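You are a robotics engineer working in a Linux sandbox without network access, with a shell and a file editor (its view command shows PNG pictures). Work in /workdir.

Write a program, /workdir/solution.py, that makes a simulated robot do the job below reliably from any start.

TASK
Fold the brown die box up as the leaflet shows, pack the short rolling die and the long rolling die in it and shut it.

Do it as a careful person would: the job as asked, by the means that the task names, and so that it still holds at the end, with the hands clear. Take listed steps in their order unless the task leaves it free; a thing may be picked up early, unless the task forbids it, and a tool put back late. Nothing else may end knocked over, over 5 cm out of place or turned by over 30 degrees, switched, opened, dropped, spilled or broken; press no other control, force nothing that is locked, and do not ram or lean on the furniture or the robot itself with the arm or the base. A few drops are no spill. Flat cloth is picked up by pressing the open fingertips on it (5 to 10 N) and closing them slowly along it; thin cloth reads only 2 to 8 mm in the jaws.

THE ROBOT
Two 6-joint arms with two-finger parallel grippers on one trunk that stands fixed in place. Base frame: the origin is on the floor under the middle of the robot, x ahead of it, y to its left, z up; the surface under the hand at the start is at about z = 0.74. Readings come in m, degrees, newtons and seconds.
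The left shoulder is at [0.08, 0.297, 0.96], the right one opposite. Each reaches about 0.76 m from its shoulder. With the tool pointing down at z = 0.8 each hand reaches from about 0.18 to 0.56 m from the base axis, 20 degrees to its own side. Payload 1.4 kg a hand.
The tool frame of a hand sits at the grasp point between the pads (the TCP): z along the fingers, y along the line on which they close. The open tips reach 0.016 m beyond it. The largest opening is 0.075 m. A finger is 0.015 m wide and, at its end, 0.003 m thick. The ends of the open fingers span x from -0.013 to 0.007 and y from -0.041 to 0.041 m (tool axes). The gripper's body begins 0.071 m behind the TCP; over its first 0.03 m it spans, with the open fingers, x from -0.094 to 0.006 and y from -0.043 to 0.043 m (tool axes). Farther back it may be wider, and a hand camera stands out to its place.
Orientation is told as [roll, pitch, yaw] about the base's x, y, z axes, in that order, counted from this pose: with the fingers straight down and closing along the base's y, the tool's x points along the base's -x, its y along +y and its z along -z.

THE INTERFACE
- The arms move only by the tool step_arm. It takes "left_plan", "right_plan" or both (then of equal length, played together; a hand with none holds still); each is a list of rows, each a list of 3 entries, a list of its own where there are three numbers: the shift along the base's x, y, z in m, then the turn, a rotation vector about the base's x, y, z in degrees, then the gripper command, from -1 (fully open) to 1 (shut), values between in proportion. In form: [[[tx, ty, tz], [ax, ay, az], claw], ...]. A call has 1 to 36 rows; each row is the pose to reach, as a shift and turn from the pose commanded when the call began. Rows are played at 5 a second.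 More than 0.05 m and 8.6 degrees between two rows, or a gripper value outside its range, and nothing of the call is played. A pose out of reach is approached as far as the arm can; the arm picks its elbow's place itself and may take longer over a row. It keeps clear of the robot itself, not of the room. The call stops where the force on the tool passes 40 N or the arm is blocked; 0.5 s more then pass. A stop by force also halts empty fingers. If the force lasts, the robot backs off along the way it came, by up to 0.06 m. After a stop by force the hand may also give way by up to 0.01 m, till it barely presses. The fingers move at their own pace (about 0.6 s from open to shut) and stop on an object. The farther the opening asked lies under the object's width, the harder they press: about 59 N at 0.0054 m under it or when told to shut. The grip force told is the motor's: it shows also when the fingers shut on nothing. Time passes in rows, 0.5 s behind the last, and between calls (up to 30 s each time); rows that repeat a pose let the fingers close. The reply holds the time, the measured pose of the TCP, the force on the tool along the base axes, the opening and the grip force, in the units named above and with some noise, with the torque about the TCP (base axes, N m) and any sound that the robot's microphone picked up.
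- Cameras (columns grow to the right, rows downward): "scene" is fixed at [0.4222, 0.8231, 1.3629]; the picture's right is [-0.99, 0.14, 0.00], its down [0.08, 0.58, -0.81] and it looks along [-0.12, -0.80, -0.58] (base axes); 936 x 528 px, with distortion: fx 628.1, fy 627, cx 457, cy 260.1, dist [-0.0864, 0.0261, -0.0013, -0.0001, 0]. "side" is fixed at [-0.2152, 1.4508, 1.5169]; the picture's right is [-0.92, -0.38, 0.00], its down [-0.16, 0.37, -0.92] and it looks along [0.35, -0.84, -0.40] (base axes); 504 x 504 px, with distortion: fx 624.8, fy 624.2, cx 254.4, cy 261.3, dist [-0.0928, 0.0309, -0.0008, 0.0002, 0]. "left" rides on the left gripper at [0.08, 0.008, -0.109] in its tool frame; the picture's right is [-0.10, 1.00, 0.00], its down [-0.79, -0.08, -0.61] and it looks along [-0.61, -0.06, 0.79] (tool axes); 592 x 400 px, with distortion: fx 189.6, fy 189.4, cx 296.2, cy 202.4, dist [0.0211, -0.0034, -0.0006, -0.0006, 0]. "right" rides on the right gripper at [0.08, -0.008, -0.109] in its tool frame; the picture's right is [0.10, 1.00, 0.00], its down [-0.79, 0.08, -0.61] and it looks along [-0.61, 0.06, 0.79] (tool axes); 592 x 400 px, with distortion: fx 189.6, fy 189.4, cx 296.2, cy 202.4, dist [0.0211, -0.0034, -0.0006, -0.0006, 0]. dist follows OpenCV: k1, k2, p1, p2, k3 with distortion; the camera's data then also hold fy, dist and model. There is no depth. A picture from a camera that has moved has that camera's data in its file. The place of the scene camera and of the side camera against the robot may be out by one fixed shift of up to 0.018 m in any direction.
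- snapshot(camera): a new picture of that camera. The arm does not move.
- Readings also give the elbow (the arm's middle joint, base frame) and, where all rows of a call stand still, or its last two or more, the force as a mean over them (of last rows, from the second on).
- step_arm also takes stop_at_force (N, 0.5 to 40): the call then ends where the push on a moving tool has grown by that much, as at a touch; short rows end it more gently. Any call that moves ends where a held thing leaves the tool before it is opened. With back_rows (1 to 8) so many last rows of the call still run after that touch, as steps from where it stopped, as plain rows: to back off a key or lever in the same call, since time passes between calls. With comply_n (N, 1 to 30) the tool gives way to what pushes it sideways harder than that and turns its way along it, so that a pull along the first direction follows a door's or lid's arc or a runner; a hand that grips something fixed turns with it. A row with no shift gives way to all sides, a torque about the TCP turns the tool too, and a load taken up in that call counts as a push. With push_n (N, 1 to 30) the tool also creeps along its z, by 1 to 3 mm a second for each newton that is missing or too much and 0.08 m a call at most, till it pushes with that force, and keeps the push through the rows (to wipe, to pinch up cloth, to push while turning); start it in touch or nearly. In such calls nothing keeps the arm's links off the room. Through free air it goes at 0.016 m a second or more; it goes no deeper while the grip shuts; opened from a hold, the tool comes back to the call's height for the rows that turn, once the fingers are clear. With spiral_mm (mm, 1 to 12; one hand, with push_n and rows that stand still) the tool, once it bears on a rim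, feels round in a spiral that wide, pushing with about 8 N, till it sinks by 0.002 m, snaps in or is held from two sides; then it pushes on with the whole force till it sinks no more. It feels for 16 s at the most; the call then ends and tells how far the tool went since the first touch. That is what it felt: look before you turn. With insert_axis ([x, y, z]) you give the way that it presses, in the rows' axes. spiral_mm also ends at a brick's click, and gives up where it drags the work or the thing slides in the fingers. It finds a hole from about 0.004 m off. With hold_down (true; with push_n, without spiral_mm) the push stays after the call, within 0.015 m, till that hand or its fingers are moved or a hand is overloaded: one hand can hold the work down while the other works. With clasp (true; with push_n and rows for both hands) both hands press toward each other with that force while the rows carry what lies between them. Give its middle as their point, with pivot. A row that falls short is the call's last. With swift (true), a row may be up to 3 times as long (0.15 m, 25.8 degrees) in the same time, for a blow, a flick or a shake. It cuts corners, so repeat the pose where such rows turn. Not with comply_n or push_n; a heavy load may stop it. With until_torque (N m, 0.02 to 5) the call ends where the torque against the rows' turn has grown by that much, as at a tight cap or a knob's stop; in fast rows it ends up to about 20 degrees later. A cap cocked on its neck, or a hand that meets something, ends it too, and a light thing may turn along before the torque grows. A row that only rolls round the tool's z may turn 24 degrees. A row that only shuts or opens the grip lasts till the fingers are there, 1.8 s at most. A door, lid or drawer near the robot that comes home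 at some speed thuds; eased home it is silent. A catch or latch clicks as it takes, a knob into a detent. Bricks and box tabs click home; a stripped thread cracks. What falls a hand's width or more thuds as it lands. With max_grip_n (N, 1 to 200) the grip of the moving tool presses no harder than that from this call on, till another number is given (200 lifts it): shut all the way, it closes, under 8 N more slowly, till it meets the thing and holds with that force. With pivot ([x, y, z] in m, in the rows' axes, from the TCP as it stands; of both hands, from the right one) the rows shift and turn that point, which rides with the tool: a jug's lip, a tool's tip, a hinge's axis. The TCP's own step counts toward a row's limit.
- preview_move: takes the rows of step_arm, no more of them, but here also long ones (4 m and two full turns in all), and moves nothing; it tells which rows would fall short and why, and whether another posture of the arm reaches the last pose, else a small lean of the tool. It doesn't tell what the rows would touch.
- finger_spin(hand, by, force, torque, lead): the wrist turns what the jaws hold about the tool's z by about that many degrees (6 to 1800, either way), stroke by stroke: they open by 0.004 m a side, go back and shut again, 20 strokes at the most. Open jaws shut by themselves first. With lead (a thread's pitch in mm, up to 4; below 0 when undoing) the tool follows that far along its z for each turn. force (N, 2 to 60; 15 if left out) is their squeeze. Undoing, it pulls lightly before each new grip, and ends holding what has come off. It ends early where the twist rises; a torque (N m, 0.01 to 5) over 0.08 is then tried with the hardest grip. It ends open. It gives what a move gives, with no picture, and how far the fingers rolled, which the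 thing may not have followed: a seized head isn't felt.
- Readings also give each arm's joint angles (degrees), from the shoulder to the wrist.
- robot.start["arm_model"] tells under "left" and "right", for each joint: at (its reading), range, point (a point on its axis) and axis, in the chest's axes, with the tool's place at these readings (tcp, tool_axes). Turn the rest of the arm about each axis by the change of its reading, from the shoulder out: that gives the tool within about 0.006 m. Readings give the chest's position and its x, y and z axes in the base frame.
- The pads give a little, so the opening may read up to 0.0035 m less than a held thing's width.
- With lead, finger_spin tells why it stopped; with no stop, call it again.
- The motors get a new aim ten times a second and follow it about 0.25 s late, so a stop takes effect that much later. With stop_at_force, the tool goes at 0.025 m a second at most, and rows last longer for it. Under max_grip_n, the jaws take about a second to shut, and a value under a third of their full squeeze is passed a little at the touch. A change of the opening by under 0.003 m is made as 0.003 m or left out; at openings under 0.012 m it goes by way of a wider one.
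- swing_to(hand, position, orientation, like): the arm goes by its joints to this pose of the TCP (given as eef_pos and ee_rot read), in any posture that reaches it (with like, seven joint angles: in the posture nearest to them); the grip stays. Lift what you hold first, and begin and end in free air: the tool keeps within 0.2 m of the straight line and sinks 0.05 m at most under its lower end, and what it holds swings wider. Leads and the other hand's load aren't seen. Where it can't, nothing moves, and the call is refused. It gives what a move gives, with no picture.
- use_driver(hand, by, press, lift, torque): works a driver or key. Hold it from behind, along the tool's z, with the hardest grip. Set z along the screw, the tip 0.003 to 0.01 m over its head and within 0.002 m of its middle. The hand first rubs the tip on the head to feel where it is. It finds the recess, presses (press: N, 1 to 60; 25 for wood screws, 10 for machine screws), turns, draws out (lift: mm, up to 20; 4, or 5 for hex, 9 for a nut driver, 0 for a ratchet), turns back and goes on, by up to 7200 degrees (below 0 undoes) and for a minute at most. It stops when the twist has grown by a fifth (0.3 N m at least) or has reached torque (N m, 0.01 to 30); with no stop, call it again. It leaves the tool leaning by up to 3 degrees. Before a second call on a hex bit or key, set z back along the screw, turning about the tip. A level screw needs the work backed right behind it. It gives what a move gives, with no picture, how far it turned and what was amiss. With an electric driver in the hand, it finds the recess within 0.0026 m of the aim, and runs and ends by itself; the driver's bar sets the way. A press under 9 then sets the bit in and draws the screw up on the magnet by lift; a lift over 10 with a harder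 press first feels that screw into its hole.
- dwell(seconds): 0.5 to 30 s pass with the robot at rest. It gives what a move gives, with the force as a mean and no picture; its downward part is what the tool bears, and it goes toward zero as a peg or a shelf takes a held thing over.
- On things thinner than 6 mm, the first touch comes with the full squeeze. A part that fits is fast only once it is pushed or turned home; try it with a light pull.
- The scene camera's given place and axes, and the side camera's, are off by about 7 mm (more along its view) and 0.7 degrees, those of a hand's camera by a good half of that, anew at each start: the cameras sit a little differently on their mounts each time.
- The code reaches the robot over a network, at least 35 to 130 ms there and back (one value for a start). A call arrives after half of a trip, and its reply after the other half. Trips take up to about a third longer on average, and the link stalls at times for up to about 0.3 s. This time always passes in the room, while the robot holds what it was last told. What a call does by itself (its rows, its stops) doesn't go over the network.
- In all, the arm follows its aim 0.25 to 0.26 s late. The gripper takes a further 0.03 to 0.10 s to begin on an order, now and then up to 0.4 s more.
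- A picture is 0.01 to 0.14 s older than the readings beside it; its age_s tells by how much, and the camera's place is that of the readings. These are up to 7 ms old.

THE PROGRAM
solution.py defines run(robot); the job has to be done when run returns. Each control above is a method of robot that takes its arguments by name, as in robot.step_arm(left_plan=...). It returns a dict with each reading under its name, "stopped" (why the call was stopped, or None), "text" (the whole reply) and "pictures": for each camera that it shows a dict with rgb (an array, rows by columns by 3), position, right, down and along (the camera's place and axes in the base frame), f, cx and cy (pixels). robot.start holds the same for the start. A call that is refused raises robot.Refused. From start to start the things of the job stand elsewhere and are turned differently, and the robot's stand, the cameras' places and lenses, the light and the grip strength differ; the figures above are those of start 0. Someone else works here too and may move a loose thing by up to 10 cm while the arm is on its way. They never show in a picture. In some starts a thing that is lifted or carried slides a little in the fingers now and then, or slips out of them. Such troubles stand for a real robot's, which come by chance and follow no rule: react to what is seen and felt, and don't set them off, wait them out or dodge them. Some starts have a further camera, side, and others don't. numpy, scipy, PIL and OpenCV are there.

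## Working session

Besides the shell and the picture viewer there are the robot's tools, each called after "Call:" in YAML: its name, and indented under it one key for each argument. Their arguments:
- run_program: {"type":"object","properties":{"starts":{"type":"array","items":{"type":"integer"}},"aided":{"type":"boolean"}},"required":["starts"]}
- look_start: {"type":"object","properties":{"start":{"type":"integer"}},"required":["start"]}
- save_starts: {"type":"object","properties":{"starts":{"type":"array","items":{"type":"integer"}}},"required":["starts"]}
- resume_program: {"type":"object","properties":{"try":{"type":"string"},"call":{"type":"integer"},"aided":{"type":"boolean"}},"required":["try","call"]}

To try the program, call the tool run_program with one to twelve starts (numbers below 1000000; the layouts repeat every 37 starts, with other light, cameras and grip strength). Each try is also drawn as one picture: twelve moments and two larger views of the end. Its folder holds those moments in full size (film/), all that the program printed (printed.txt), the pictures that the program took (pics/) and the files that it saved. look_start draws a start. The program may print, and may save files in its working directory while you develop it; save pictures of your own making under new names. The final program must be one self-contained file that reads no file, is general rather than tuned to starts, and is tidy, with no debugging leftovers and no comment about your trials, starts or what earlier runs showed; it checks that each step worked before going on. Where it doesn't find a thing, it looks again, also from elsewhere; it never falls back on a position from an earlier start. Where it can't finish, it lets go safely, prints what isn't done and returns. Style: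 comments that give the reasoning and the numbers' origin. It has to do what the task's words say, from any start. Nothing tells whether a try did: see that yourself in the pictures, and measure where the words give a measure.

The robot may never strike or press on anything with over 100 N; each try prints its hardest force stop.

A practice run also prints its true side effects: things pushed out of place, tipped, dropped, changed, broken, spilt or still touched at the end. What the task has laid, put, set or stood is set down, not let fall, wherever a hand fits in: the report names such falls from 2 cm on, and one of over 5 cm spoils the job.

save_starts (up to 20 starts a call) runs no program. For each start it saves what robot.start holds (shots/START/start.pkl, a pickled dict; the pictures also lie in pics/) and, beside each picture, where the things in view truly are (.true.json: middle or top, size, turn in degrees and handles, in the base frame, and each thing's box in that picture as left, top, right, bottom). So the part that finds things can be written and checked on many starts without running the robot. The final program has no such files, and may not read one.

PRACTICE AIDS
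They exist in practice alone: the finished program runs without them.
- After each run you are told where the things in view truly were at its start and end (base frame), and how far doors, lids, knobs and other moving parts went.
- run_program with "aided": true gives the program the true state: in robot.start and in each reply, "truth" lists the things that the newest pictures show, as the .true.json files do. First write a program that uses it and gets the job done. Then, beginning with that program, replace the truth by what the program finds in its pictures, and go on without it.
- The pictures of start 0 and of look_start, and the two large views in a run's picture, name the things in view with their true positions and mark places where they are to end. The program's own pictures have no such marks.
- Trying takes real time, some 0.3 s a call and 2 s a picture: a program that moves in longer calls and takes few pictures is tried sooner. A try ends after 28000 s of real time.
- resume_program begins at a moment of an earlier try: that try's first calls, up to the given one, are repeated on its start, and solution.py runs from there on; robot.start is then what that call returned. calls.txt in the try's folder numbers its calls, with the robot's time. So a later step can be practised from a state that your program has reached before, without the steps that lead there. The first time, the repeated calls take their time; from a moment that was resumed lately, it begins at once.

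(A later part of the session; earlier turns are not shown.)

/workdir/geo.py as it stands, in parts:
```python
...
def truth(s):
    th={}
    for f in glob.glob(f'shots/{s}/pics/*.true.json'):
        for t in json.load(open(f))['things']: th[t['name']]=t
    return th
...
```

```bash
cd /workdir; cat src/ops.py
```

```text
WORLD=Frame(0,0,0)
def up(a,h): return a._replace(p=a.p+[0,0,h],force=np.zeros(3))
def park(arm,gap=OPEN): return WORLD.aim((280,370*arm.side,200),rpy(0,0,20*arm.side),gap)
def aligned(box): return box.sub(0,0,-90*round(box.yaw/90))
def press(F,x,y,lean,N=22,side=0): return F.aim((x,y,3),rpy(lean),0,0,(0,side,-N))
def hand_side(box,W): return 'left' if cos(box.state['yaw'])*W.side>0 else 'right'
def grip(box,name,point,z,x,gap=0.,force=(0,0,0),finger=0):
    R,t=box.poses()[name]; z=vec(*z); x=vec(*x); a=Pose(t,R).aim(point,np.array([x,np.cross(z,x),z]).T,gap,finger); return a._replace(force=box.frame.R@force)
def vise(b,gap=0,N=6,depth=32,p=18): return grip(b,'front',(-109.7+depth,5,3.4),(cos(p),-sin(p),0),(sin(p),cos(p),0),gap,(0,0,-N))
class Job(Robot):
    def __init__(s,link):
        super().__init__(link); s.eyes=Eyes(s); s.box=None; s.dies={}
    def tag(s,t): s.link.tag=t
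    def other(s,W): return s.left if W is s.right else s.right
    def put(s,**k): s.box=s.box.but(k)
    def survey(s,views):
        """views: dx,dy from blank's middle (y toward own side), height, roll, pitch, yaw"""
        E=s.eyes; E.places.append(vec(*(s.box.state[k] for k in('x','y','yaw')))); mid=s.box.frame.world((40,0,0)); prev=None
        for W in s.arms:
            O=s.other(W)
            for i,(dx,dy,h,roll,pitch,yaw) in enumerate(views):
                p=vec(min(mid[0]+dx,440),max(mid[1]*W.side+dy,-60)*W.side,h)
                for t in np.linspace(0,1,11):
                    a=WORLD.aim(p+t*(vec(330,200*W.side,h)-p),rpy(roll*W.side,pitch,yaw*W.side),OPEN)
                    if W.inverse(a,8) is not None: break
                else: log('no view',i); continue
                if i==0: s.travel((O,park(O)),height=120)
                s.travel((W,a))
                if not s.link.dry:
                    ok=E.sight(E.take(W),s.box)
                    if not ok: log('unseen')
            if W is s.right and not s.link.dry: E.sight(E.take(),s.box)
        if not s.link.dry:
            t=time.time(); s.box=E.calibrate(); s.link.compare('cal %.1fs'%(time.time()-t),None,s.box)
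            for a in s.arms: log('  ',a.zero,a.shift,a.skew,len(a.tip_errors)); a.aim=Aim(*a.forward(a.q_aim),a.aim.gap,a.aim.force)
    def look(s,*arms,moved=6,bent=(),scene=False):
        if s.link.dry: return
        P=[s.eyes.take(a) for a in arms]+([s.eyes.take()] if scene else []); told=[(p.p,p.C) for p in P]
        if moved>10: s.box=search(P,s.box,s.box.state['yaw']+np.arange(-12,13,3),40)
        spread={k:(2 if abs(v)>3 else .7) for k,v in s.box.state.items()}; spread.update(x=moved,y=moved,yaw=moved/3,**{k:10 for k in bent})
        F=fit(P,s.box,spread,(1.5,.25),(14,10,6,4,2,2)); s.box=F.thing
        for p,t in zip(P,told):
            if p.arm: p.arm.nudge=displacement(t,(p.p,p.C))[:3]; p.arm.aim=p.arm.aim._replace(p=p.arm.aim.p+p.arm.nudge)
        s.link.compare('look',F,s.box)
    def carry_die(s,W,die,x,y):
        yaw=(die.yaw-20*W.side+90)%180-90+20*W.side; a=WORLD.aim((*die.p[:2],5),rpy(0,0,yaw),60); g=WORLD.aim((x,y,5),rpy(),0)
        s.travel((W,up(a,50))); s.move((W,a,a._replace(gap=0),a._replace(gap=0)),step=12)
        s.travel((W,up(g,25)),height=60); s.tag('die'); s.move((W,g,g._replace(gap=45),up(g,60)._replace(gap=45)),step=8)
    def drag(s,goal):
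        box=s.box.frame; d=wrap(goal.yaw-box.yaw); rows={}
        def at(arm,t):
            f=Frame(*(box.p+t*(goal.p-box.p))[:2],box.yaw+t*d); a=-box.yaw-d/2
            return f.world(rot('z',a)@[0,95*arm.side,3])
        for arm in s.arms:
            R=rpy(-10*arm.side); pts=[at(arm,t) for t in np.linspace(0,1,12)]
            g=np.gradient(pts,axis=0); g/=np.linalg.norm(g,axis=1)[:,None]
            rows[arm]=[Aim(p,R,0,8*(.35*e-[0,0,1])) for p,e in zip(pts,g)]
        s.travel(*[(a,up(r[0],40)) for a,r in rows.items()])
        s.tag('drag'); s.move(*[(a,up(r[0],0),r[0]._replace(force=vec(0,0,-8)),*r,r[-1]._replace(force=vec(0,0,-8)),up(r[-1],0),up(r[-1],40)) for a,r in rows.items()],step=8)
        s.put(x=goal.p[0],y=goal.p[1],yaw=goal.yaw)
    def prise(s,W,H,F,hinge,length,radial,lift,angle,x=0):
        k=W.side; R=rpy(-12*k); hold=H.aim
        at=lambda out,w,f=(0,0),gap=32: F.aim((x,k*(hinge+out),w),R,gap,k,(0,k*f[0],f[1]))
        s.move((W,at(length+11,20)))
        s.tag('slide'); s.move((W,at(length+11,0),at(length+11,0,(-1,-4)),at(length-1,0,(-3.5,-3)),at(length-1,0,(-radial,-2))),(H,hold._replace(force=hold.force+F.R@[0,k*radial/2,0])),step=4)
        r=length-1; arc=[]
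        for a in np.linspace(0,angle,17)[1:]:
            t=lift*min(1,a*r/1000); n=radial*np.interp(a,[30,60],[1,.6]); q=r-(r>60)*min(4,a/6); arc.append(at(q*cos(a),q*sin(a),(-n*cos(a)-t*sin(a),-n*sin(a)+t*cos(a))))
        s.tag('prise'); s.move((W,*arc),step=8)
        s.wait(3)
        h=r*sin(angle*.7)
        s.tag('off'); s.move((W,at(r*cos(angle*.7),h,(-2,0)),at(length+12,h),at(length+16,h+5,gap=0)),(H,hold),step=6)
    def bend(s,W,F,hold,hinge,length,end,seconds):
        H=s.other(W); k=W.side
        s.tag('hold'); s.move((H,up(hold,10),up(hold,0),hold),(W,F.aim((0,k*(hinge+length+11),40),rpy(-12*k),32,k)),step=12)
        s.prise(W,H,F,hinge,length,9,4,46)
        def at(a,tilt,t=0,r=43): return F.aim((0,k*(hinge+r*cos(a)+4*sin(a)),1.5+r*sin(a)-2*cos(a)),rpy(-tilt*k),0,0,(0,-k*t*sin(a),t*cos(a)))
        s.tag('fold'); s.move((W,at(5,40,0,66),at(5,40),*[at(a,np.interp(a,[30,90],[40,25]),np.interp(a,[10,40],[0,3.5])) for a in np.arange(end,5,-7)[::-1]]),step=6)
        s.wait(seconds)
        s.tag('back'); s.move((W,*[at(a,25,np.interp(a,[.6*end,end],[0,3])) for a in np.linspace(end-5,.45*end,8)],up(at(.4*end,25,0,55),40)),step=8)
        s.tag('up'); s.move((H,up(hold,0),up(hold,80)),step=15)
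    def side(s,W):
        H=s.other(W); k=W.side; F=aligned(s.box.frame); name=hand_side(s.box,W)+' side'
        s.travel((H,up(press(F,0,-30*k,25*k),80)),(W,F.aim((0,k*142,80),rpy(-12*k),OPEN,k)))
        s.look(W,H,bent=[hand_side(s.box,H)+' side']); F=aligned(s.box.frame)
        s.bend(W,F,press(F,0,-30*k,25*k),76.5,53.2,148,8); s.box=s.box.but({name:83})
    def swivel(s,goal):
        box=s.box.frame; d=wrap(goal.yaw-box.yaw); W=s.right if d>0 else s.left; O=s.other(W); k=W.side
        at=lambda f,w,gap: f.aim((-10,k*81,w),rpy(-5*k,-25),gap)
        s.travel((W,at(aligned(box),100,40)),(O,park(O))); s.look(W,bent=['left side','right side'],scene=True)
        box=s.box.frame; F=aligned(box); d=wrap(goal.yaw-box.yaw); G=goal.sub(0,0,F.yaw-box.yaw)
        fr=lambda t: Frame(*(F.p+t*(G.p-F.p))[:2],F.yaw+t*d)
        s.tag('swivel'); s.move((W,at(F,28,40),at(F,28,0),at(F,28,0),*[at(fr(t),29,0) for t in np.linspace(0,1,20)],at(G,28,30),at(G,28,30),at(G,90,30)),step=12)
        s.put(x=goal.p[0],y=goal.p[1],yaw=goal.yaw)
    def ear_frame(s,k,far):
        """origin at the foot of the ear's crease, z along it"""
        a=s.box.state['right side' if far>0 else 'left side']
        return s.box.frame.sub(0,0,-90).at((far*HALF_V,k*WALL,1.5),rot('y',far*(90-a)))
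    def ear(s,W,far,end=152,hold=6):
        k=W.side; R=rpy(0,-40,-90*k); r=36; f=-k*far; E=s.ear_frame(k,far)
        def at(a,t=0,w=28):
            n=vec(far*cos(a),k*sin(a),0); e=vec(-far*sin(a),k*cos(a),0)
            p=r*e+1.5*n+[far*np.interp(a,[70,110],[6,0]),k*5.4,w]
            gap=np.interp(a,[95,125],[50,1.5-far*p[0]])
            return E.aim(p,R,gap,f,-t*n*[np.interp(a,[95,125],[1,0]),1,0])
        s.travel((W,at(-22,0,75)),height=75)
        s.tag('ear'); s.move((W,at(-22),*[at(a,np.interp(a,[0,20],[0,2])) for a in np.linspace(-15,end,20)]),step=6)
        s.wait(hold)
        s.tag('e-back'); s.move((W,*[at(a) for a in np.linspace(end-10,65,8)],at(60,0,75)),step=8)
        s.box=s.box.but({'%s %s ear'%('right' if far>0 else 'left','front' if k<0 else 'back'):90})
    def front(s):
        W,H=s.right,s.left; F=s.box.frame.sub(0,0,-90); x=-5; hold=H.aim
        e=lambda a: vec(0,-cos(a),sin(a)); hinge=vec(x,-HALF_U,1.5)
        def spot(f,b,r=36): return hinge+WALL*e(f)+6.8*e(f+min(.85*b,90))+r*e(f+b)+1.5*e(f+b-90)
        outer=lambda p,tilt,gap,force=(0,0,0): F.aim(p,rpy(tilt),gap,-1,force)
        def clamp(f,b,gap=0,r=27): return F.aim(spot(f,b,r)-1.5*e(f+b-90),rpy(90-f-b),gap)
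        s.travel((W,F.aim((x,-177,60),rpy(12),32,-1)),height=80)
        s.prise(W,H,F,HALF_U,109,5,2.2,28,x)
        s.tag('under'); s.move((W,outer(hinge+(0,-128,25),58,25),outer(hinge+(0,-125,0),58,25),outer(hinge+(0,-120,0),58,25,(0,0,-1.5)),outer(hinge+(0,-95,0),58,25,(0,1,-1)),outer(spot(7,15,26)-(0,0,4),58,25,(0,1,1))),step=8)
        edge=lambda f,b,tilt,N: outer(spot(f,b,49)+22*vec(0,sin(tilt),-cos(tilt)),tilt,25,-N*e(f)+1.3*e(f+90))
        s.tag('curl'); s.move((W,edge(15,20,45,2),edge(22,27,30,3.5),edge(22,40,18,2.8)),step=5)
        s.tag('curl'); s.move((W,edge(20,55,8,2.4),edge(15,72,0,2.4)),step=5)
        s.tag('curl'); s.move((W,outer(spot(8,90,30),0,25,(0,4,-1)),outer(spot(0,115,30),0,25,(0,4,-2))),step=5); s.wait(4)
        s.tag('off'); s.move((W,outer(spot(0,85,28),5,25,(0,3,0)),clamp(0,68,20)),step=6)
        s.tag('clamp'); s.move((W,clamp(0,68),clamp(0,68),clamp(0,68)),step=10); log('gap',W.gap)
        s.tag('raise'); s.move((W,*[clamp(f,68-f*.4) for f in np.linspace(5,45,8)]),step=6); s.wait(3)
        s.tag('off'); s.move((W,clamp(35,58),clamp(27,64),clamp(27,64,45),outer(hinge+75*e(30),20,50),outer(hinge+66*e(8),40,45)),step=8)
        def lift(f): return outer(hinge+44*e(f)+2*e(f-90),np.interp(f,[30,88],[40,35]),np.interp(f,[20,50],[40,68]),np.interp(f,[10,35],[0,4])*e(f+90))
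        s.tag('lift'); s.move((W,*[lift(f) for f in np.linspace(5,87,14)]),step=6)
        def roll(b):
            p=spot(89,b,38); tilt=np.interp(b,[60,90,120],[38,15,0]); gap=(p[1]+58.5)/cos(tilt)
            return F.aim(p,rpy(tilt),gap,1,(0,np.interp(b,[60,100,180],[3,1.5,1.5]),-np.interp(b,[55,70,120,180],[0,4,4,1])))
        s.tag('roll'); s.move((W,*[roll(b) for b in np.linspace(55,140,16)]),step=5)
        at=lambda z,gap,fz,fy=0: F.aim((x,-58.5,z),rpy(),gap,-1,(0,fy,fz))
        s.tag('lock'); s.move((W,at(16,34,-4,1.5),at(10,24,-6),at(5,22,-9),at(7,22,0),at(8,14,1),at(8,0,1),at(8,0,1)),step=4); log(W.gap); s.wait(1)
        s.tag('free'); s.move((W,at(8,14,0),at(8,14,0),at(8,30,0),at(80,30,0)),step=8)
        s.locked()
    def locked(s): s.put(front=90,top=85,inner=95,**{'left side':89,'right side':89,'left front ear':90,'right front ear':90})
    def take_vise(s):
        W,H=s.right,s.left; b=s.box
        s.tag('vise'); s.move((W,vise(b,35,0,-20),vise(b,35,0),vise(b,0,0),vise(b,0,0),vise(b)),step=10); log('gap',W.gap)
        s.move((H,up(H.aim,0),H.aim._replace(p=H.aim.p+(0,50,90),force=np.zeros(3))),step=15)
    def back(s):
        W,H=s.left,s.right; F=aligned(s.box.frame); v=vise(s.box); x=-5
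        pivot=F.world((0,-58,0)); T=turn(7*F.R[:,0]); tipped=Aim(pivot+T@(v.p-pivot),T@v.R,0,v.force)
        e=lambda a: vec(0,cos(a),sin(a))
        at=lambda a,r,N=0: F.aim(vec(x,HALF_U,1.5)+r*e(a)+3*e(a-90),rpy(-56),0,0,N*e(a+90))
        s.travel((W,up(at(3,225),30)),height=90)
        s.tag('tip'); s.move((H,tipped),(W,at(3,225)),step=6)
        s.tag('under'); s.move((W,at(3,178),at(14,175)),step=10)
        s.tag('raise'); s.move((H,v),(W,*[at(a,r,200/r) for a,r in((25,175),(35,175),(45,165),(55,140),(65,95),(70,45),(80,45),(90,45))]),step=12); s.wait(5)
        s.tag('off'); s.move((W,at(75,45,3),at(55,45),at(30,60),at(20,120),at(25,230)),step=14)
        s.put(back=44,lid=16)
    def carry_box(s,**goal):
        b=s.box; s.tag('carry')
        s.move((s.right,*[up(vise(b.but({k:b.state[k]+t*(v-b.state[k]) for k,v in goal.items()}),N=0),2) for t in np.linspace(0,1,8)],vise(b.but(goal))),step=12); s.put(**goal)
    def wing(s,n,end=153):
        W=s.left; k=SIDE[n]; g=20; name=n+' wing'; b=s.box
        def at(a,gap=0,out=0,low=0,w=0):
            return grip(b.but({name:a,'back':b.state['back']+low*(42-b.state['back']),'lid':b.state['lid']+low*(6-b.state['lid'])}),name,(174+out*cos(g),k*(97+out*sin(g)),w),(-cos(g),-k*sin(g),0),(sin(g),-k*cos(g),0),gap)
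        s.travel((W,at(32,55,55,0,-10)),height=200); s.look(W,bent=['back','lid']); b=s.box
        s.tag('clamp'); s.move((W,at(32,55,55,0,-10),at(32,55,0,0,-10),at(32),at(32)),step=12); log('gap',W.gap)
        s.tag('wing'); s.move((W,*[at(a,low=min(1,(a-32)/50)) for a in np.linspace(40,end,11)]),step=10); s.wait(9)
        s.tag('off'); s.move((W,*[at(a,low=(a-.6*end)/(.4*end)) for a in np.linspace(end-10,.6*end,5)],at(.6*end,30),at(.6*end,30,70)),step=10)
        s.put(**{name:88})
    def flap(s,end=110):
        W=s.left; b=s.box; B,L=b.state['back'],b.state['lid']
        def at(t,gap=0,out=0): 
            return grip(b.but({'back':B+min(1,1.3*t)*(2-B),'lid':L+min(1,1.3*t)*(12-L),'flap':t*end}),'flap',(232+out,0,0),(-1,0,0),(0,1,0),gap)
        s.travel((W,at(0,OPEN,60)),height=220); s.look(W,bent=['back','lid','left wing','right wing']); b=s.box; B,L=b.state['back'],b.state['lid']
        s.tag('clamp'); s.move((W,at(0,40,60),at(0,40),at(0),at(0)),step=12); log('gap',W.gap)
        s.tag('flap'); s.move((W,*[at(t) for t in np.linspace(.1,1,10)]),step=10); s.wait(5)
        rest=lambda gap,out: grip(b.but({'back':16,'lid':16,'flap':.58*end}),'flap',(232+out,0,0),(-1,0,0),(0,1,0),gap)
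        s.tag('off'); s.move((W,rest(0,0),rest(30,0),rest(30,50)),step=10); s.put(back=16,lid=16,flap=.58*end)
    def let_go(s):
        W=s.right; b=s.box
        s.tag('letgo'); s.move((W,vise(b,0,0),vise(b,30,0),vise(b,30,0),vise(b,30,0,-30)),step=10)
    def pack(s,W,die,u,v):
        O=s.other(W); yaw=(die.yaw-20*W.side+90)%180-90+20*W.side; a=WORLD.aim((*die.p[:2],8),rpy(0,0,yaw),55)
        s.travel((W,up(a,50)),(O,park(O)),height=210); s.move((W,a,a._replace(gap=0),a._replace(gap=0)),step=12)
        s.move((W,up(a,40)._replace(gap=0)),step=10); 
        at=lambda z,gap=0,w=0: aligned(s.box.frame).aim((-v,u,z),rpy(),gap,0,(0,0,w))
        s.travel((W,at(100,0,2)),height=210 if W is s.left else 100); s.look(W,bent=['back','lid'])
        s.tag('in'); s.move((W,at(70,0,2),at(16,0,2),at(10,0,0)),step=8)
        
        if W is s.left: s.move((W,at(10,0)),max_grip_n=6)
        s.tag('open'); s.move((W,at(10,33),at(10,33),at(30,33),at(110,33)),step=8)
        if W is s.left: s.move((W,at(110,33)),max_grip_n=200)
    def back_again(s):
        W=s.left; F=aligned(s.box.frame); x=-5; e=lambda a: vec(0,cos(a),sin(a))
        at=lambda a,r,N=0: F.aim(vec(x,HALF_U,1.5)+r*e(a)+3*e(a-90),rpy(-56),0,0,N*e(a+90))
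        s.travel((W,at(8,170)),height=170)
        s.tag('under'); s.move((W,at(8,110),at(12,62),at(25,47,2),at(45,45,4)),step=10)
        s.tag('raise'); s.move((W,*[at(a,45,5) for a in(55,65,75,82,88)]),step=10); s.wait(7)
        s.tag('off'); s.move((W,at(75,45,3),at(55,45),at(30,60),at(20,120),at(25,200)),step=14)
        s.put(back=50,lid=20)
    def shut(s):
        W,H=s.left,s.right; F=aligned(s.box.frame); e=lambda a: vec(0,cos(a),sin(a)); x=0; r=62
        hinge=lambda B: vec(x,HALF_U,1.5)+WALL*e(B)
        def lid(B,L,N=0,off=0,ahead=0):
            d=B+L; return F.aim(hinge(B)+r*e(d)+(3.5+off)*e(d-90),rpy(-np.interp(d,[35,90,145,180],[62,55,52,42])),0,0,N*e(d+90)+ahead*e(d))
        def down(L,most,ahead=1): return W,lid(89.5,L,ahead=ahead),F.R@e(180+L),2,most
        def flap(L,Fl,off=0,N=0):
            p=hinge(90)+102.8*e(90+L)+44*e(90+L+Fl)+(0,-5-off,-10)
            return F.aim(p,rpy(np.interp(Fl,[70,110],[0,15])),0,0,(0,0,-N))
        def stop(off=0,fy=0): return F.aim((x,-61-off,44),rpy(35),0,0,(0,fy,0))
        B,L=s.box.state['back'],s.box.state['lid']; f=s.box.state['flap']
        a=lid(B,L,0,off=12); s.travel((W,a._replace(p=a.p+F.R@(0,70,0))),(H,stop(15)),height=120); s.tag('stop'); s.move((W,a),(H,stop(0)),step=10)
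        s.tag('lid1'); s.move((W,lid(B,L),lid(B+8,L+5,2),lid(72,L+12,2.3)),step=6)
        s.tag('lid2'); s.move((W,lid(82,L+15,2.4),lid(88,35,2.6,1)),(H,stop(0,1)),step=6)
        s.tag('lid3'); s.move((W,lid(89,45,2.6,1)),step=6)
        s.tag('lid4'); s.strive(down(55,8)); s.wait(3)
        a=flap(55,f,15); s.tag('unstop'); s.move((H,stop(10),stop(30)._replace(p=a.p+F.R@(0,-10,-15)),a,flap(55,f)),step=10)
        for Fl in 75,90,102,112:
            s.tag('flap'); log(s.strive(down(55,12,3),(H,flap(55,Fl,N=np.interp(Fl,[75,100],[2,0])),F.R[:,1],2,9)),W.aim.force,H.aim.force)
        s.link.snapshot(camera='right'); s.link.snapshot(camera='scene'); h=H.aim
        for L in 62,68,73:
            s.tag('tuck'); log(s.strive(down(L,20,3)),W.aim.force)
        s.tag('away'); s.move((H,h._replace(p=h.p+F.R@(0,-15,3),force=np.zeros(3)),h._replace(p=h.p+F.R@(0,-70,30),force=np.zeros(3))),(W,lid(90,74,4,ahead=1)),step=8)
        for L in 82,90:
            s.tag('press'); log(s.strive(down(L,20,0)),W.aim.force)
        s.tag('press'); s.move((W,lid(90,90,12))); s.wait(8)
        s.tag('off'); s.move((W,lid(90,90,0),lid(90,90,0,off=90)),step=8); s.wait(8); s.link.snapshot(camera='right'); s.link.snapshot(camera='scene')
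```

```bash
cd /workdir; for f in e7 e8 e9 e10 e11; do echo "## $f"; cat src/$f.py; done; echo; cat mk.py; cat dry.py; cat last.sh; cat p3.py
```

```text
## e7
def run(robot):
    L,j=setup(robot)
    j.box=search([Picture(robot.start['pictures'][c]) for c in('scene','left','right')],Box(420,50,0),np.arange(0,360,6),300)
    j.survey([(-20,40,150,-15,-10,20),(0,0,120,0,-30,-75),(20,20,130,15,0,-25)])
    for W,n in zip(j.arms,('short','long')):
        d=L.th[n+' rolling die']; j.travel((j.other(W),park(j.other(W)))); j.carry_die(W,Frame(d['centre'][0]*1000,d['centre'][1]*1000,d['yaw']),340,420*W.side)
    j.drag(Frame(395,40,0 if cos(j.box.state['yaw'])>0 else 180))
    j.survey([(0,90,110,-30,0,0),(-40,20,110,10,-15,-100),(-80,-30,130,0,-35,-45),(20,40,100,25,0,0)])
    j.side(j.left); j.side(j.right)
    j.swivel(Frame(390,0,90))
## e8
def go(L,j):
    j.put(x=390,y=0,yaw=90); W,H=j.right,j.left; F=j.box.frame.sub(0,0,-90)
    j.travel((W,F.aim((0,-90,120),rpy(0,-30,90),OPEN)),(H,up(press(F,-20,60,-25),110)))
    j.look(W,H,bent=['left side','right side']); F=j.box.frame.sub(0,0,-90); hold=press(F,-20,25,-25)
    j.move((H,up(hold,70))); j.tag('hold'); j.move((H,up(hold,10),up(hold,0),hold),step=12)
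    j.ear(W,1); j.ear(W,-1)
    j.front(); L.snapshot(camera='scene'); L.snapshot(camera='right')
## e9
def go(L,j):
    j.put(back=44,lid=16); j.carry_box(x=450,y=30,yaw=110); j.wing('left'); L.snapshot(camera='scene'); j.carry_box(x=410,y=20,yaw=125); j.wing('right'); L.snapshot(camera='scene'); j.carry_box(x=390,y=0,yaw=105); j.flap(); L.snapshot(camera='scene')
## e10
def go(L,j):
    j.put(back=44,lid=16); j.carry_box(x=450,y=30,yaw=110); j.wing('left'); j.carry_box(x=410,y=20,yaw=125); j.wing('right'); j.carry_box(x=390,y=0,yaw=100); j.flap()
    j.back_again(); j.carry_box(x=390,y=0,yaw=90); j.let_go()
    for W,n,u,v in (j.left,'short',22,25),(j.right,'long',-19,-12):
        d=L.th[n+' rolling die']; j.pack(W,Frame(d['centre'][0]*1000,d['centre'][1]*1000,d['yaw']),u,v)
    j.look(j.right,bent=['back','lid','flap'])
    j.shut()
## e11
def go(L,j):
    j.look(j.right,bent=['back','lid','flap'])
    j.shut()

import sys,pickle,glob,re,os
def recs(r):
    d=sorted(glob.glob('/workdir/runs/%s*'%(r if '_' in r else '%03d_'%int(r))))[0]; f=open(d+'/rec.pkl','rb'); o=[]
    try:
        while 1: o.append(pickle.load(f))
    except EOFError: return d,o
if __name__=='__main__':
    st=None
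    if len(sys.argv)>2:
        d,rec=recs(sys.argv[2])
        r=rec[-1] if len(sys.argv)<4 else [r for r in rec if r['n']==int(sys.argv[3])][0]
        cams=pickle.load(open(glob.glob('runs/*_start'+d.split('start')[1]+'/cams.pkl')[0],'rb'))
        st=pickle.dumps((r['n'],r['th'],r['job'],cams)); print(d,r['n'],r['tag'],r['name'])
    open('solution.py','w').write('STATE=%r\n'%st+''.join(open(f).read()+'\n\n' for f in sorted(glob.glob('src/[0-9]*.py'))+['src/ops.py','src/dev.py',sys.argv[1]]))
"""dry run of solution.py on an ideal robot: reach, row limits, arm-to-arm clearance"""
import numpy as np,pickle,os,sys,copy
from geo import truth
src=open('solution.py').read(); th0=truth(22); st0=pickle.load(open('shots/22/start.pkl','rb'))
os.makedirs('/tmp/dry',exist_ok=True); os.chdir('/tmp/dry')
G={'__name__':'sol'}; exec(compile(src,'solution.py','exec'),G)
from scipy.spatial.transform import Rotation as Ro
def seg(a,b,r,n): return [(*(np.array(a)+t*(np.array(b)-a)),r) for t in np.linspace(0,1,n)]
def hand(gap):
    s=seg([-44,0,-166],[-44,0,-110],33,4)+seg([80,0,-109],[80,0,-109],22,1)+seg([0,0,-140],[70,0,-115],8,5)
    for x in (-79,-55,-33,-9): s+=seg([x,-30,-86],[x,30,-86],17,4)
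    for f in (-1,1):
        for d,x0,t in ((3,-9,3),(12,-17,5),(25,-28,7),(38,-38,10),(50,-49,14),(65,-65,19)): s+=seg([2-t/4,f*(gap+t)/2,16-d],[x0,f*(gap+t)/2,16-d],t/2+1,2+d//10)
    return np.array(s)
def spheres(side,p,R,gap):
    q=G['joints'](side,p,R); pts,ax=G['chain'](side,q)[:2]; h=hand(gap); h[:,:3]=h[:,:3]@R.T+p
    return np.vstack([h,seg(pts[1],pts[2],38,8),seg(pts[2],pts[3],35,9),seg(pts[3],pts[4],36,4),seg(pts[4],pts[4]+68*ax[4],32,4)]),q
def body(S): S=np.vstack([S[:-25],S[-17:]]); return min((np.hypot(S[:,0]+60,S[:,1])-S[:,3]-45).min(),(np.hypot(np.maximum(S[:,0]-160,0),np.maximum(S[:,2]-855,0))-S[:,3]-15).min())
def part(k,n): return 'wrist' if k<4 else 'cam' if k<10 else 'body' if k<26 else 'finger' if k<n-25 else 'upper' if k<n-17 else 'fore' if k<n-8 else 'link' if k<n-4 else 'motor'
class Fake:
    class Refused(Exception): pass
    def __init__(s):
        s.th=copy.deepcopy(th0); s.t=0; s.c={h:[np.array(st0[h+'_eef_pos'])*1000,G['rpy'](*st0[h+'_ee_rot']),75] for h in('left','right')}
        if G['STATE']:
            n,s.th,arms,_=pickle.loads(G['STATE'])
            for d in pickle.loads(arms)['arms']: s.c[d['name']]=[*d['command'],max(d['aim'][2],0)]
        s.start=s.reply()
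    def setbox(s,f): s.th['brown die box']={**s.th['brown die box'],'centre':[f.p[0]/1000,f.p[1]/1000,.741],'yaw':f.yaw-90}
    def reply(s,text=''):
        r=dict(stopped=None,text=text,truth=list(s.th.values()),pictures=st0['pictures'],t=s.t)
        for h,(p,R,g) in s.c.items():
            r[h+'_eef_pos']=p/1000; r[h+'_ee_rot']=Ro.from_matrix(R@np.diag([-1.,1,-1])).as_euler('xyz',degrees=True); r[h+'_finger_gap']=g/1000; r[h+'_wrist_force']=np.zeros(3); r[h+'_gripper_force']=0
        return r
    def step_arm(s,**k):
        c0=dict(s.c); plans={h:k[h+'_plan'] for h in s.c if h+'_plan' in k}; cl=1e9; mg=1e9; low=1e9
        for i in range(len(list(plans.values())[0])):
            for h,pl in plans.items():
                t,a,g=pl[i]; n=[c0[h][0]+np.array(t)*1000,G['turn'](a)@c0[h][1],37.5*(1-g)]
                if np.linalg.norm(n[0]-s.c[h][0])>50 or np.linalg.norm(G['rotvec'](n[1]@s.c[h][1].T))>8.6: print('ROW TOO LONG',i,h,np.linalg.norm(n[0]-s.c[h][0]),np.linalg.norm(G['rotvec'](n[1]@s.c[h][1].T)))
                s.c[h]=n
            (A,qa),(B,qb)=spheres(1,*s.c['left']),spheres(-1,*s.c['right'])
            D=np.linalg.norm(A[:,None,:3]-B[None,:,:3],axis=2)-A[:,None,3]-B[None,:,3]
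            if D.min()<cl: cl=D.min(); who='/'.join(part(k,len(A)) for k in np.unravel_index(D.argmin(),D.shape))+'@%d'%i
            for S in A,B:
                d=body(S)
                if d<cl: cl=d; who='BODY'
            for h,q in(('left',qa),('right',qb)):
                if h in plans: mg=min(mg,(q-G['LIMITS'][0]).min(),(G['LIMITS'][1]-q).min())
        s.t+=.2*(i+1)+.6; return s.reply('clear %d margin %d %s T%d'%(cl,mg,who,s.t))
    def dwell(s,seconds): s.t+=seconds; return s.reply()
    def snapshot(s,camera): return s.reply()
try: G['run'](Fake())
finally:
    import re; l='- -'
    for l in open('log.txt'):
        m=re.search(r'clear (-?\d+) margin (-?\d+)',l)
        if m and(len(sys.argv)>1 or int(m[1])<25 or int(m[2])<8): print(' '.join(l.split()[:2]),l[m.start():].strip())
    print('last:',l.split()[:2],l.split()[-1])
R=$(ls -d runs/*$2* | tail -1); echo $R; tail -${1:-200} $R/log.txt | grep -v '^[0-9]* \. [-lr0-9, ]*$'; grep -A40 Traceback $R/printed.txt | tail -3
from lib import *
from geo import truth
def dies(P):
    grid=GRID+[0,0,16]; px=P.project(grid).astype(np.float32); px[(grid-P.p)@P.C[:,2]<20]=-9
    grey=cv2.remap(1-P.card-P.table,px,None,cv2.INTER_LINEAR,borderValue=1)
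    m=cv2.morphologyEx((grey>.5).astype(np.uint8),cv2.MORPH_OPEN,np.ones((4,4),np.uint8),anchor=(-1,-1)) if 0 else cv2.morphologyEx((grey>.5).astype(np.uint8),cv2.MORPH_OPEN,cv2.getStructuringElement(cv2.MORPH_ELLIPSE,(5,5)))
    n,lab,stats,_=cv2.connectedComponentsWithStats(m); out=[]
    for i in range(1,n):
        a=stats[i,4]*CELL**2
        if not 1100<a<3600: continue
        pts=grid[lab==i][:,:2]; c=pts.mean(0); w,v=np.linalg.eigh(np.cov(pts.T)); W,L=np.sqrt(12*w)
        out.append((c,heading(v[:,1]),L,W,a/L/W))
    return out
for s in range(37):
    st=pickle.load(open('shots/%d/start.pkl'%s,'rb')); T=truth(s); o=[]
    D={n:T.get(n+' rolling die') for n in('short','long')}
    for c in('scene','left','right'):
        for p,yaw,L,W,f in dies(Picture(st['pictures'][c])):
            if not(150<p[0]<750 and abs(p[1])<560 and 50<L<100 and 20<W<45): continue
            m=[n for n,d in D.items() if d and np.linalg.norm(np.array(d['centre'][:2])*1000-p)<45]
            o.append('%s:%s %.0fx%.0f %.2f'%(c[0],m[0][0].upper()+'%+.0f'%((yaw-D[m[0]]['yaw']+90)%180-90) if m else '??%s'%p.round(),L,W,f))
    r=[]
    for n,d in D.items():
        if not d: r.append('?'); continue
        p=np.array(d['centre'])*1000; best=None
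        for pitch in(0,-10,-20,-30,-40,10,20):
            for side in(1,-1):
                for k in(0,180):
                    R=rpy(0,pitch,d['yaw']+k); q=[joints(side,p+[0,0,h]-R@TIP,R) for h in(0,60)]
                    if all(x is not None and (x>LIMITS[0]+6).all() and (x<LIMITS[1]-6).all() for x in q) and best is None: best=(side,pitch)
        r.append('(%d,%d,%d)%s'%(p[0],p[1],(d['yaw']+90)%180-90,best))
    print(s,*r,'|',', '.join(o))
```

```bash
cd /workdir; cat p2.py; cat lib.py; cat geo.py; ls v | head -50; ls runs | tail -5
```

```text
from lib import *
from geo import truth
ims=[]
for s in range(37):
    st=pickle.load(open('shots/%d/start.pkl'%s,'rb')); P=Picture(st['pictures']['scene'])
    px=P.project(GRID).astype(np.float32); im=cv2.remap(st['pictures']['scene']['rgb'][...,::-1].copy(),px,None,cv2.INTER_LINEAR)
    for c in 'left','right':
        Q=Picture(st['pictures'][c]); m=Q.from_above()[1]>.5; im[m&(P.from_above()[1]<.5)&(P.from_above()[0]<.5)]=(90,200,90)
    for b,col in (Box(395,40,0),(0,0,255)),(Box(390,0,90).but({'left side':90,'right side':90}),(255,0,0)):
        m=np.zeros(im.shape[:2],np.uint8)
        for so in b.solids(): cv2.fillConvexPoly(m,cv2.convexHull(((so[:,:2]-GRID[0,0,:2])/CELL).astype(np.int32)),1)
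        cv2.drawContours(im,cv2.findContours(m,0,1)[0],-1,col,2)
    im=np.ascontiguousarray(im[40:480,60:360].transpose(1,0,2)[::-1,::-1]); im=cv2.resize(im,None,fx=.55,fy=.55,interpolation=cv2.INTER_AREA); cv2.putText(im,str(s),(3,14),0,.5,(0,255,255),2); ims.append(im)
ims+=[ims[0]*0]*5
cv2.imwrite('v/a.png',np.vstack([np.hstack(ims[i:i+6]) for i in range(0,42,6)]))
import glob,pickle,sys
exec(''.join(open(f).read()+'\n' for f in sorted(glob.glob('/workdir/src/[0-9]*.py'))))
SH={'left side':'Ls','right side':'Rs','left front ear':'Lf','right front ear':'Rf','left back ear':'Lb','right back ear':'Rb','front wall':'F','wall top':'T','inner wall':'I','back wall':'B','lid':'Lid','left lid wing':'Lw','right lid wing':'Rw','lid flap':'Fl'}
MINE={k:k.replace('lid ','').replace(' wall','').replace('wall ','') for k in SH}
import mk
def recs(r):
    d,o=mk.recs(r)
    for e in o:
        if 'pic' in e:
            f=glob.glob(d+'/pics/*_%s.png'%e['cam']); k=[x for x in o if x.get('cam')==e['cam']].index(e) if 0 else [x['n'] for x in o if x.get('cam')==e['cam']].index(e['n'])
            f=[x for x in sorted(f) if '/000_' not in x]; f=f[len(f)-sum(x.get('cam')==e['cam'] for x in o):]
            e['file']=f[k]; e['pic']['rgb']=cv2.imread(f[k])[...,::-1].copy()
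    return o
def truebox(th):
    b=th['brown die box']; B=Box(b['centre'][0]*1000,b['centre'][1]*1000,b['yaw']+90)
    return B.but({m:th['brown die box '+k]['now'] for k,m in MINE.items() if 'brown die box '+k in th})
def draw(data,P,thing,S=2,reach=2):
    im=cv2.resize(data['rgb'][...,::-1].copy(),None,fx=S,fy=S,interpolation=cv2.INTER_CUBIC)
    w,_=P.outline(thing)
    for x in P.project(w@np.vstack(thing.solids())): cv2.circle(im,tuple(((x+.5)*S-.5).round().astype(int).tolist()),1,(0,0,255),-1)
    for x in P.edges(thing,reach)[2]: cv2.circle(im,tuple(((x+.5)*S-.5).round().astype(int).tolist()),1,(255,255,0),-1)
    return im
import json,glob,numpy as np,pickle,cv2
from collections import defaultdict
def truth(s):
    th={}
    for f in glob.glob(f'shots/{s}/pics/*.true.json'):
        for t in json.load(open(f))['things']: th[t['name']]=t
    return th
def frame(th):
    b=th['brown die box']; c=np.array(b['centre'][:2])
    if 'brown die box back wall' in th and 'brown die box inner wall' in th:
        k='brown die box lid' if 'brown die box lid' in th else 'brown die box back wall'
        d=np.array(th[k]['centre'][:2])-np.array(th['brown die box inner wall']['centre'][:2]); a=np.arctan2(d[1],d[0])
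    else: a=np.radians(b['yaw']+90)
    return c,a
if __name__=='__main__':
    acc=defaultdict(list)
    for s in range(37):
        th=truth(s)
        if len(th)<16: continue
        c,a=frame(th); R=np.array([[np.cos(a),np.sin(a)],[-np.sin(a),np.cos(a)]])
        for n,t in th.items():
            if 'box' not in n: continue
            for k in('centre','pivot','top','handles'):
                if k in t:
                    p=np.array(t[k]).ravel(); acc[n[14:],k].append(R@(p[:2]-c))
    for k in sorted(acc): print(k,np.round(np.mean(acc[k],0)*1000,1),np.round(np.std(acc[k],0)*1000,1),len(acc[k]))
    # rectified average
    ims=[]
    for s in [0,2,5,9,10,15,16,17,12,18,19]:
        th=truth(s); c,a=frame(th)
        p=pickle.load(open(f'shots/{s}/start.pkl','rb'))['pictures']['scene']
        S=4
        u,v=np.meshgrid(np.arange(-200*S,280*S)/S/1000,np.arange(150*S,-150*S,-1)/S/1000)
        P=np.stack([c[0]+u*np.cos(a)-v*np.sin(a),c[1]+u*np.sin(a)+v*np.cos(a),0*u+.743],-1)-p['position']
        x=P@p['right']/(P@p['along']); y=P@p['down']/(P@p['along'])
        r2=x*x+y*y;k1,k2,p1,p2,_=p['dist'];g=1+k1*r2+k2*r2*r2
        X=(x*g+2*p1*x*y+p2*(r2+2*x*x))*p['f']+p['cx'];Y=(y*g+p1*(r2+2*y*y)+2*p2*x*y)*p['fy']+p['cy']
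        im=cv2.remap(p['rgb'][...,::-1].copy(),X.astype('f4'),Y.astype('f4'),cv2.INTER_CUBIC)
        cv2.imwrite(f'v/rect{s}.png',im)
a.png
all.png
blank.png
leaf.png
m.png
rect0.png
rect10.png
rect12.png
rect15.png
rect16.png
rect17.png
rect18.png
rect19.png
rect2.png
rect5.png
rect9.png
z.png
035_start22
036_start22
037_start22
038_start22
039_start22
```

```bash
cd /workdir; python3 p2.py; python3 - <<'E'
from geo import *
for s in range(37):
    T=truth(s); b=T['brown die box']; o='%2d box %d,%d d%d'%(s,b['centre'][0]*1000,b['centre'][1]*1000,(b['yaw']+90+180)%360-180)
    for n in 'short','long':
        d=T.get(n+' rolling die'); o+=' | %s %d,%d y%d'%(n[0],d['centre'][0]*1000,d['centre'][1]*1000,(d['yaw']+90)%180-90) if d else ' | ?'
    for k,t in T.items():
        if 'die' not in k: o+=' | %s %d,%d y%d'%(k[:8],t['centre'][0]*1000,t['centre'][1]*1000,t['yaw'])
    print(o)
E
```

```text
 0 box 365,113 d36 | s 380,362 y-13 | l 387,-211 y27
 1 box 426,63 d7 | s 319,271 y24 | l 503,-161 y-57
 2 box 383,-35 d18 | s 318,147 y87 | l 467,-251 y87
 3 box 458,133 d47 | s 306,316 y-47 | l 295,-331 y-56
 4 box 367,-43 d-27 | s 282,232 y52 | l 250,-248 y-69
 5 box 402,-12 d-114 | s 330,218 y48 | l 344,-310 y36
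 6 box 493,129 d53 | s 630,411 y35 | l 581,-168 y84
 7 box 375,32 d-105 | s 380,254 y-65 | l 515,-336 y51
 8 box 288,5 d-37 | s 249,253 y-72 | l 370,-251 y5
 9 box 496,68 d33 | s 251,85 y54 | l 301,-196 y-73
10 box 472,-58 d-13 | s 382,154 y70 | l 562,-303 y76
11 box 486,-64 d59 | s 372,192 y74 | l 601,-209 y89
12 box 465,-78 d-30 | s 382,107 y-16 | l 502,-313 y21
13 box 464,46 d177 | s 330,235 y23 | l 480,-147 y36
14 box 314,-137 d38 | s 250,110 y-54 | l 270,-358 y-20 | leaflet 607,-422 y-115
15 box 395,83 d4 | s 390,341 y-17 | l 332,-185 y48
16 box 420,25 d20 | s 386,296 y36 | l 434,-210 y-26
17 box 417,73 d1 | s 523,260 y49 | l 256,-208 y5
18 box 457,-92 d112 | s 527,174 y-86 | l 488,-364 y-68
19 box 470,120 d-96 | s 541,401 y-47 | l 577,-237 y-35
20 box 469,-79 d-19 | s 556,139 y37 | l 566,-327 y-11
21 box 288,-21 d40 | s 281,254 y-88 | l 536,-45 y-1 | leaflet 566,-369 y-104
22 box 362,-63 d4 | s 464,232 y75 | l 285,-327 y-23
23 box 440,-24 d74 | s 401,247 y-36 | l 634,-219 y20
24 box 524,133 d-178 | s 400,424 y-7 | l 391,-162 y-11
25 box 410,-1 d-155 | s 496,314 y88 | l 352,-277 y13
26 box 399,59 d-164 | s 455,310 y12 | l 297,-251 y52
27 box 461,-6 d6 | s 633,183 y7 | l 457,-307 y-25
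28 box 470,61 d6 | s 606,418 y31 | l 576,-157 y-69
29 box 478,135 d-9 | s 418,341 y47 | l 340,-191 y43
30 box 418,135 d76 | s 292,312 y71 | l 464,-184 y-17
31 box 363,276 d93 | s 205,410 y-43 | l 330,-37 y23
32 box 405,-54 d72 | s 283,232 y-55 | l 245,-245 y-51
33 box 354,157 d8 | s 464,402 y-13 | l 536,-195 y56
34 box 447,30 d21 | s 465,269 y-84 | l 490,-237 y39
35 box 398,-16 d-164 | s 451,183 y50 | l 424,-394 y35
36 box 436,47 d10 | s 457,256 y60 | l 464,-294 y-10
```

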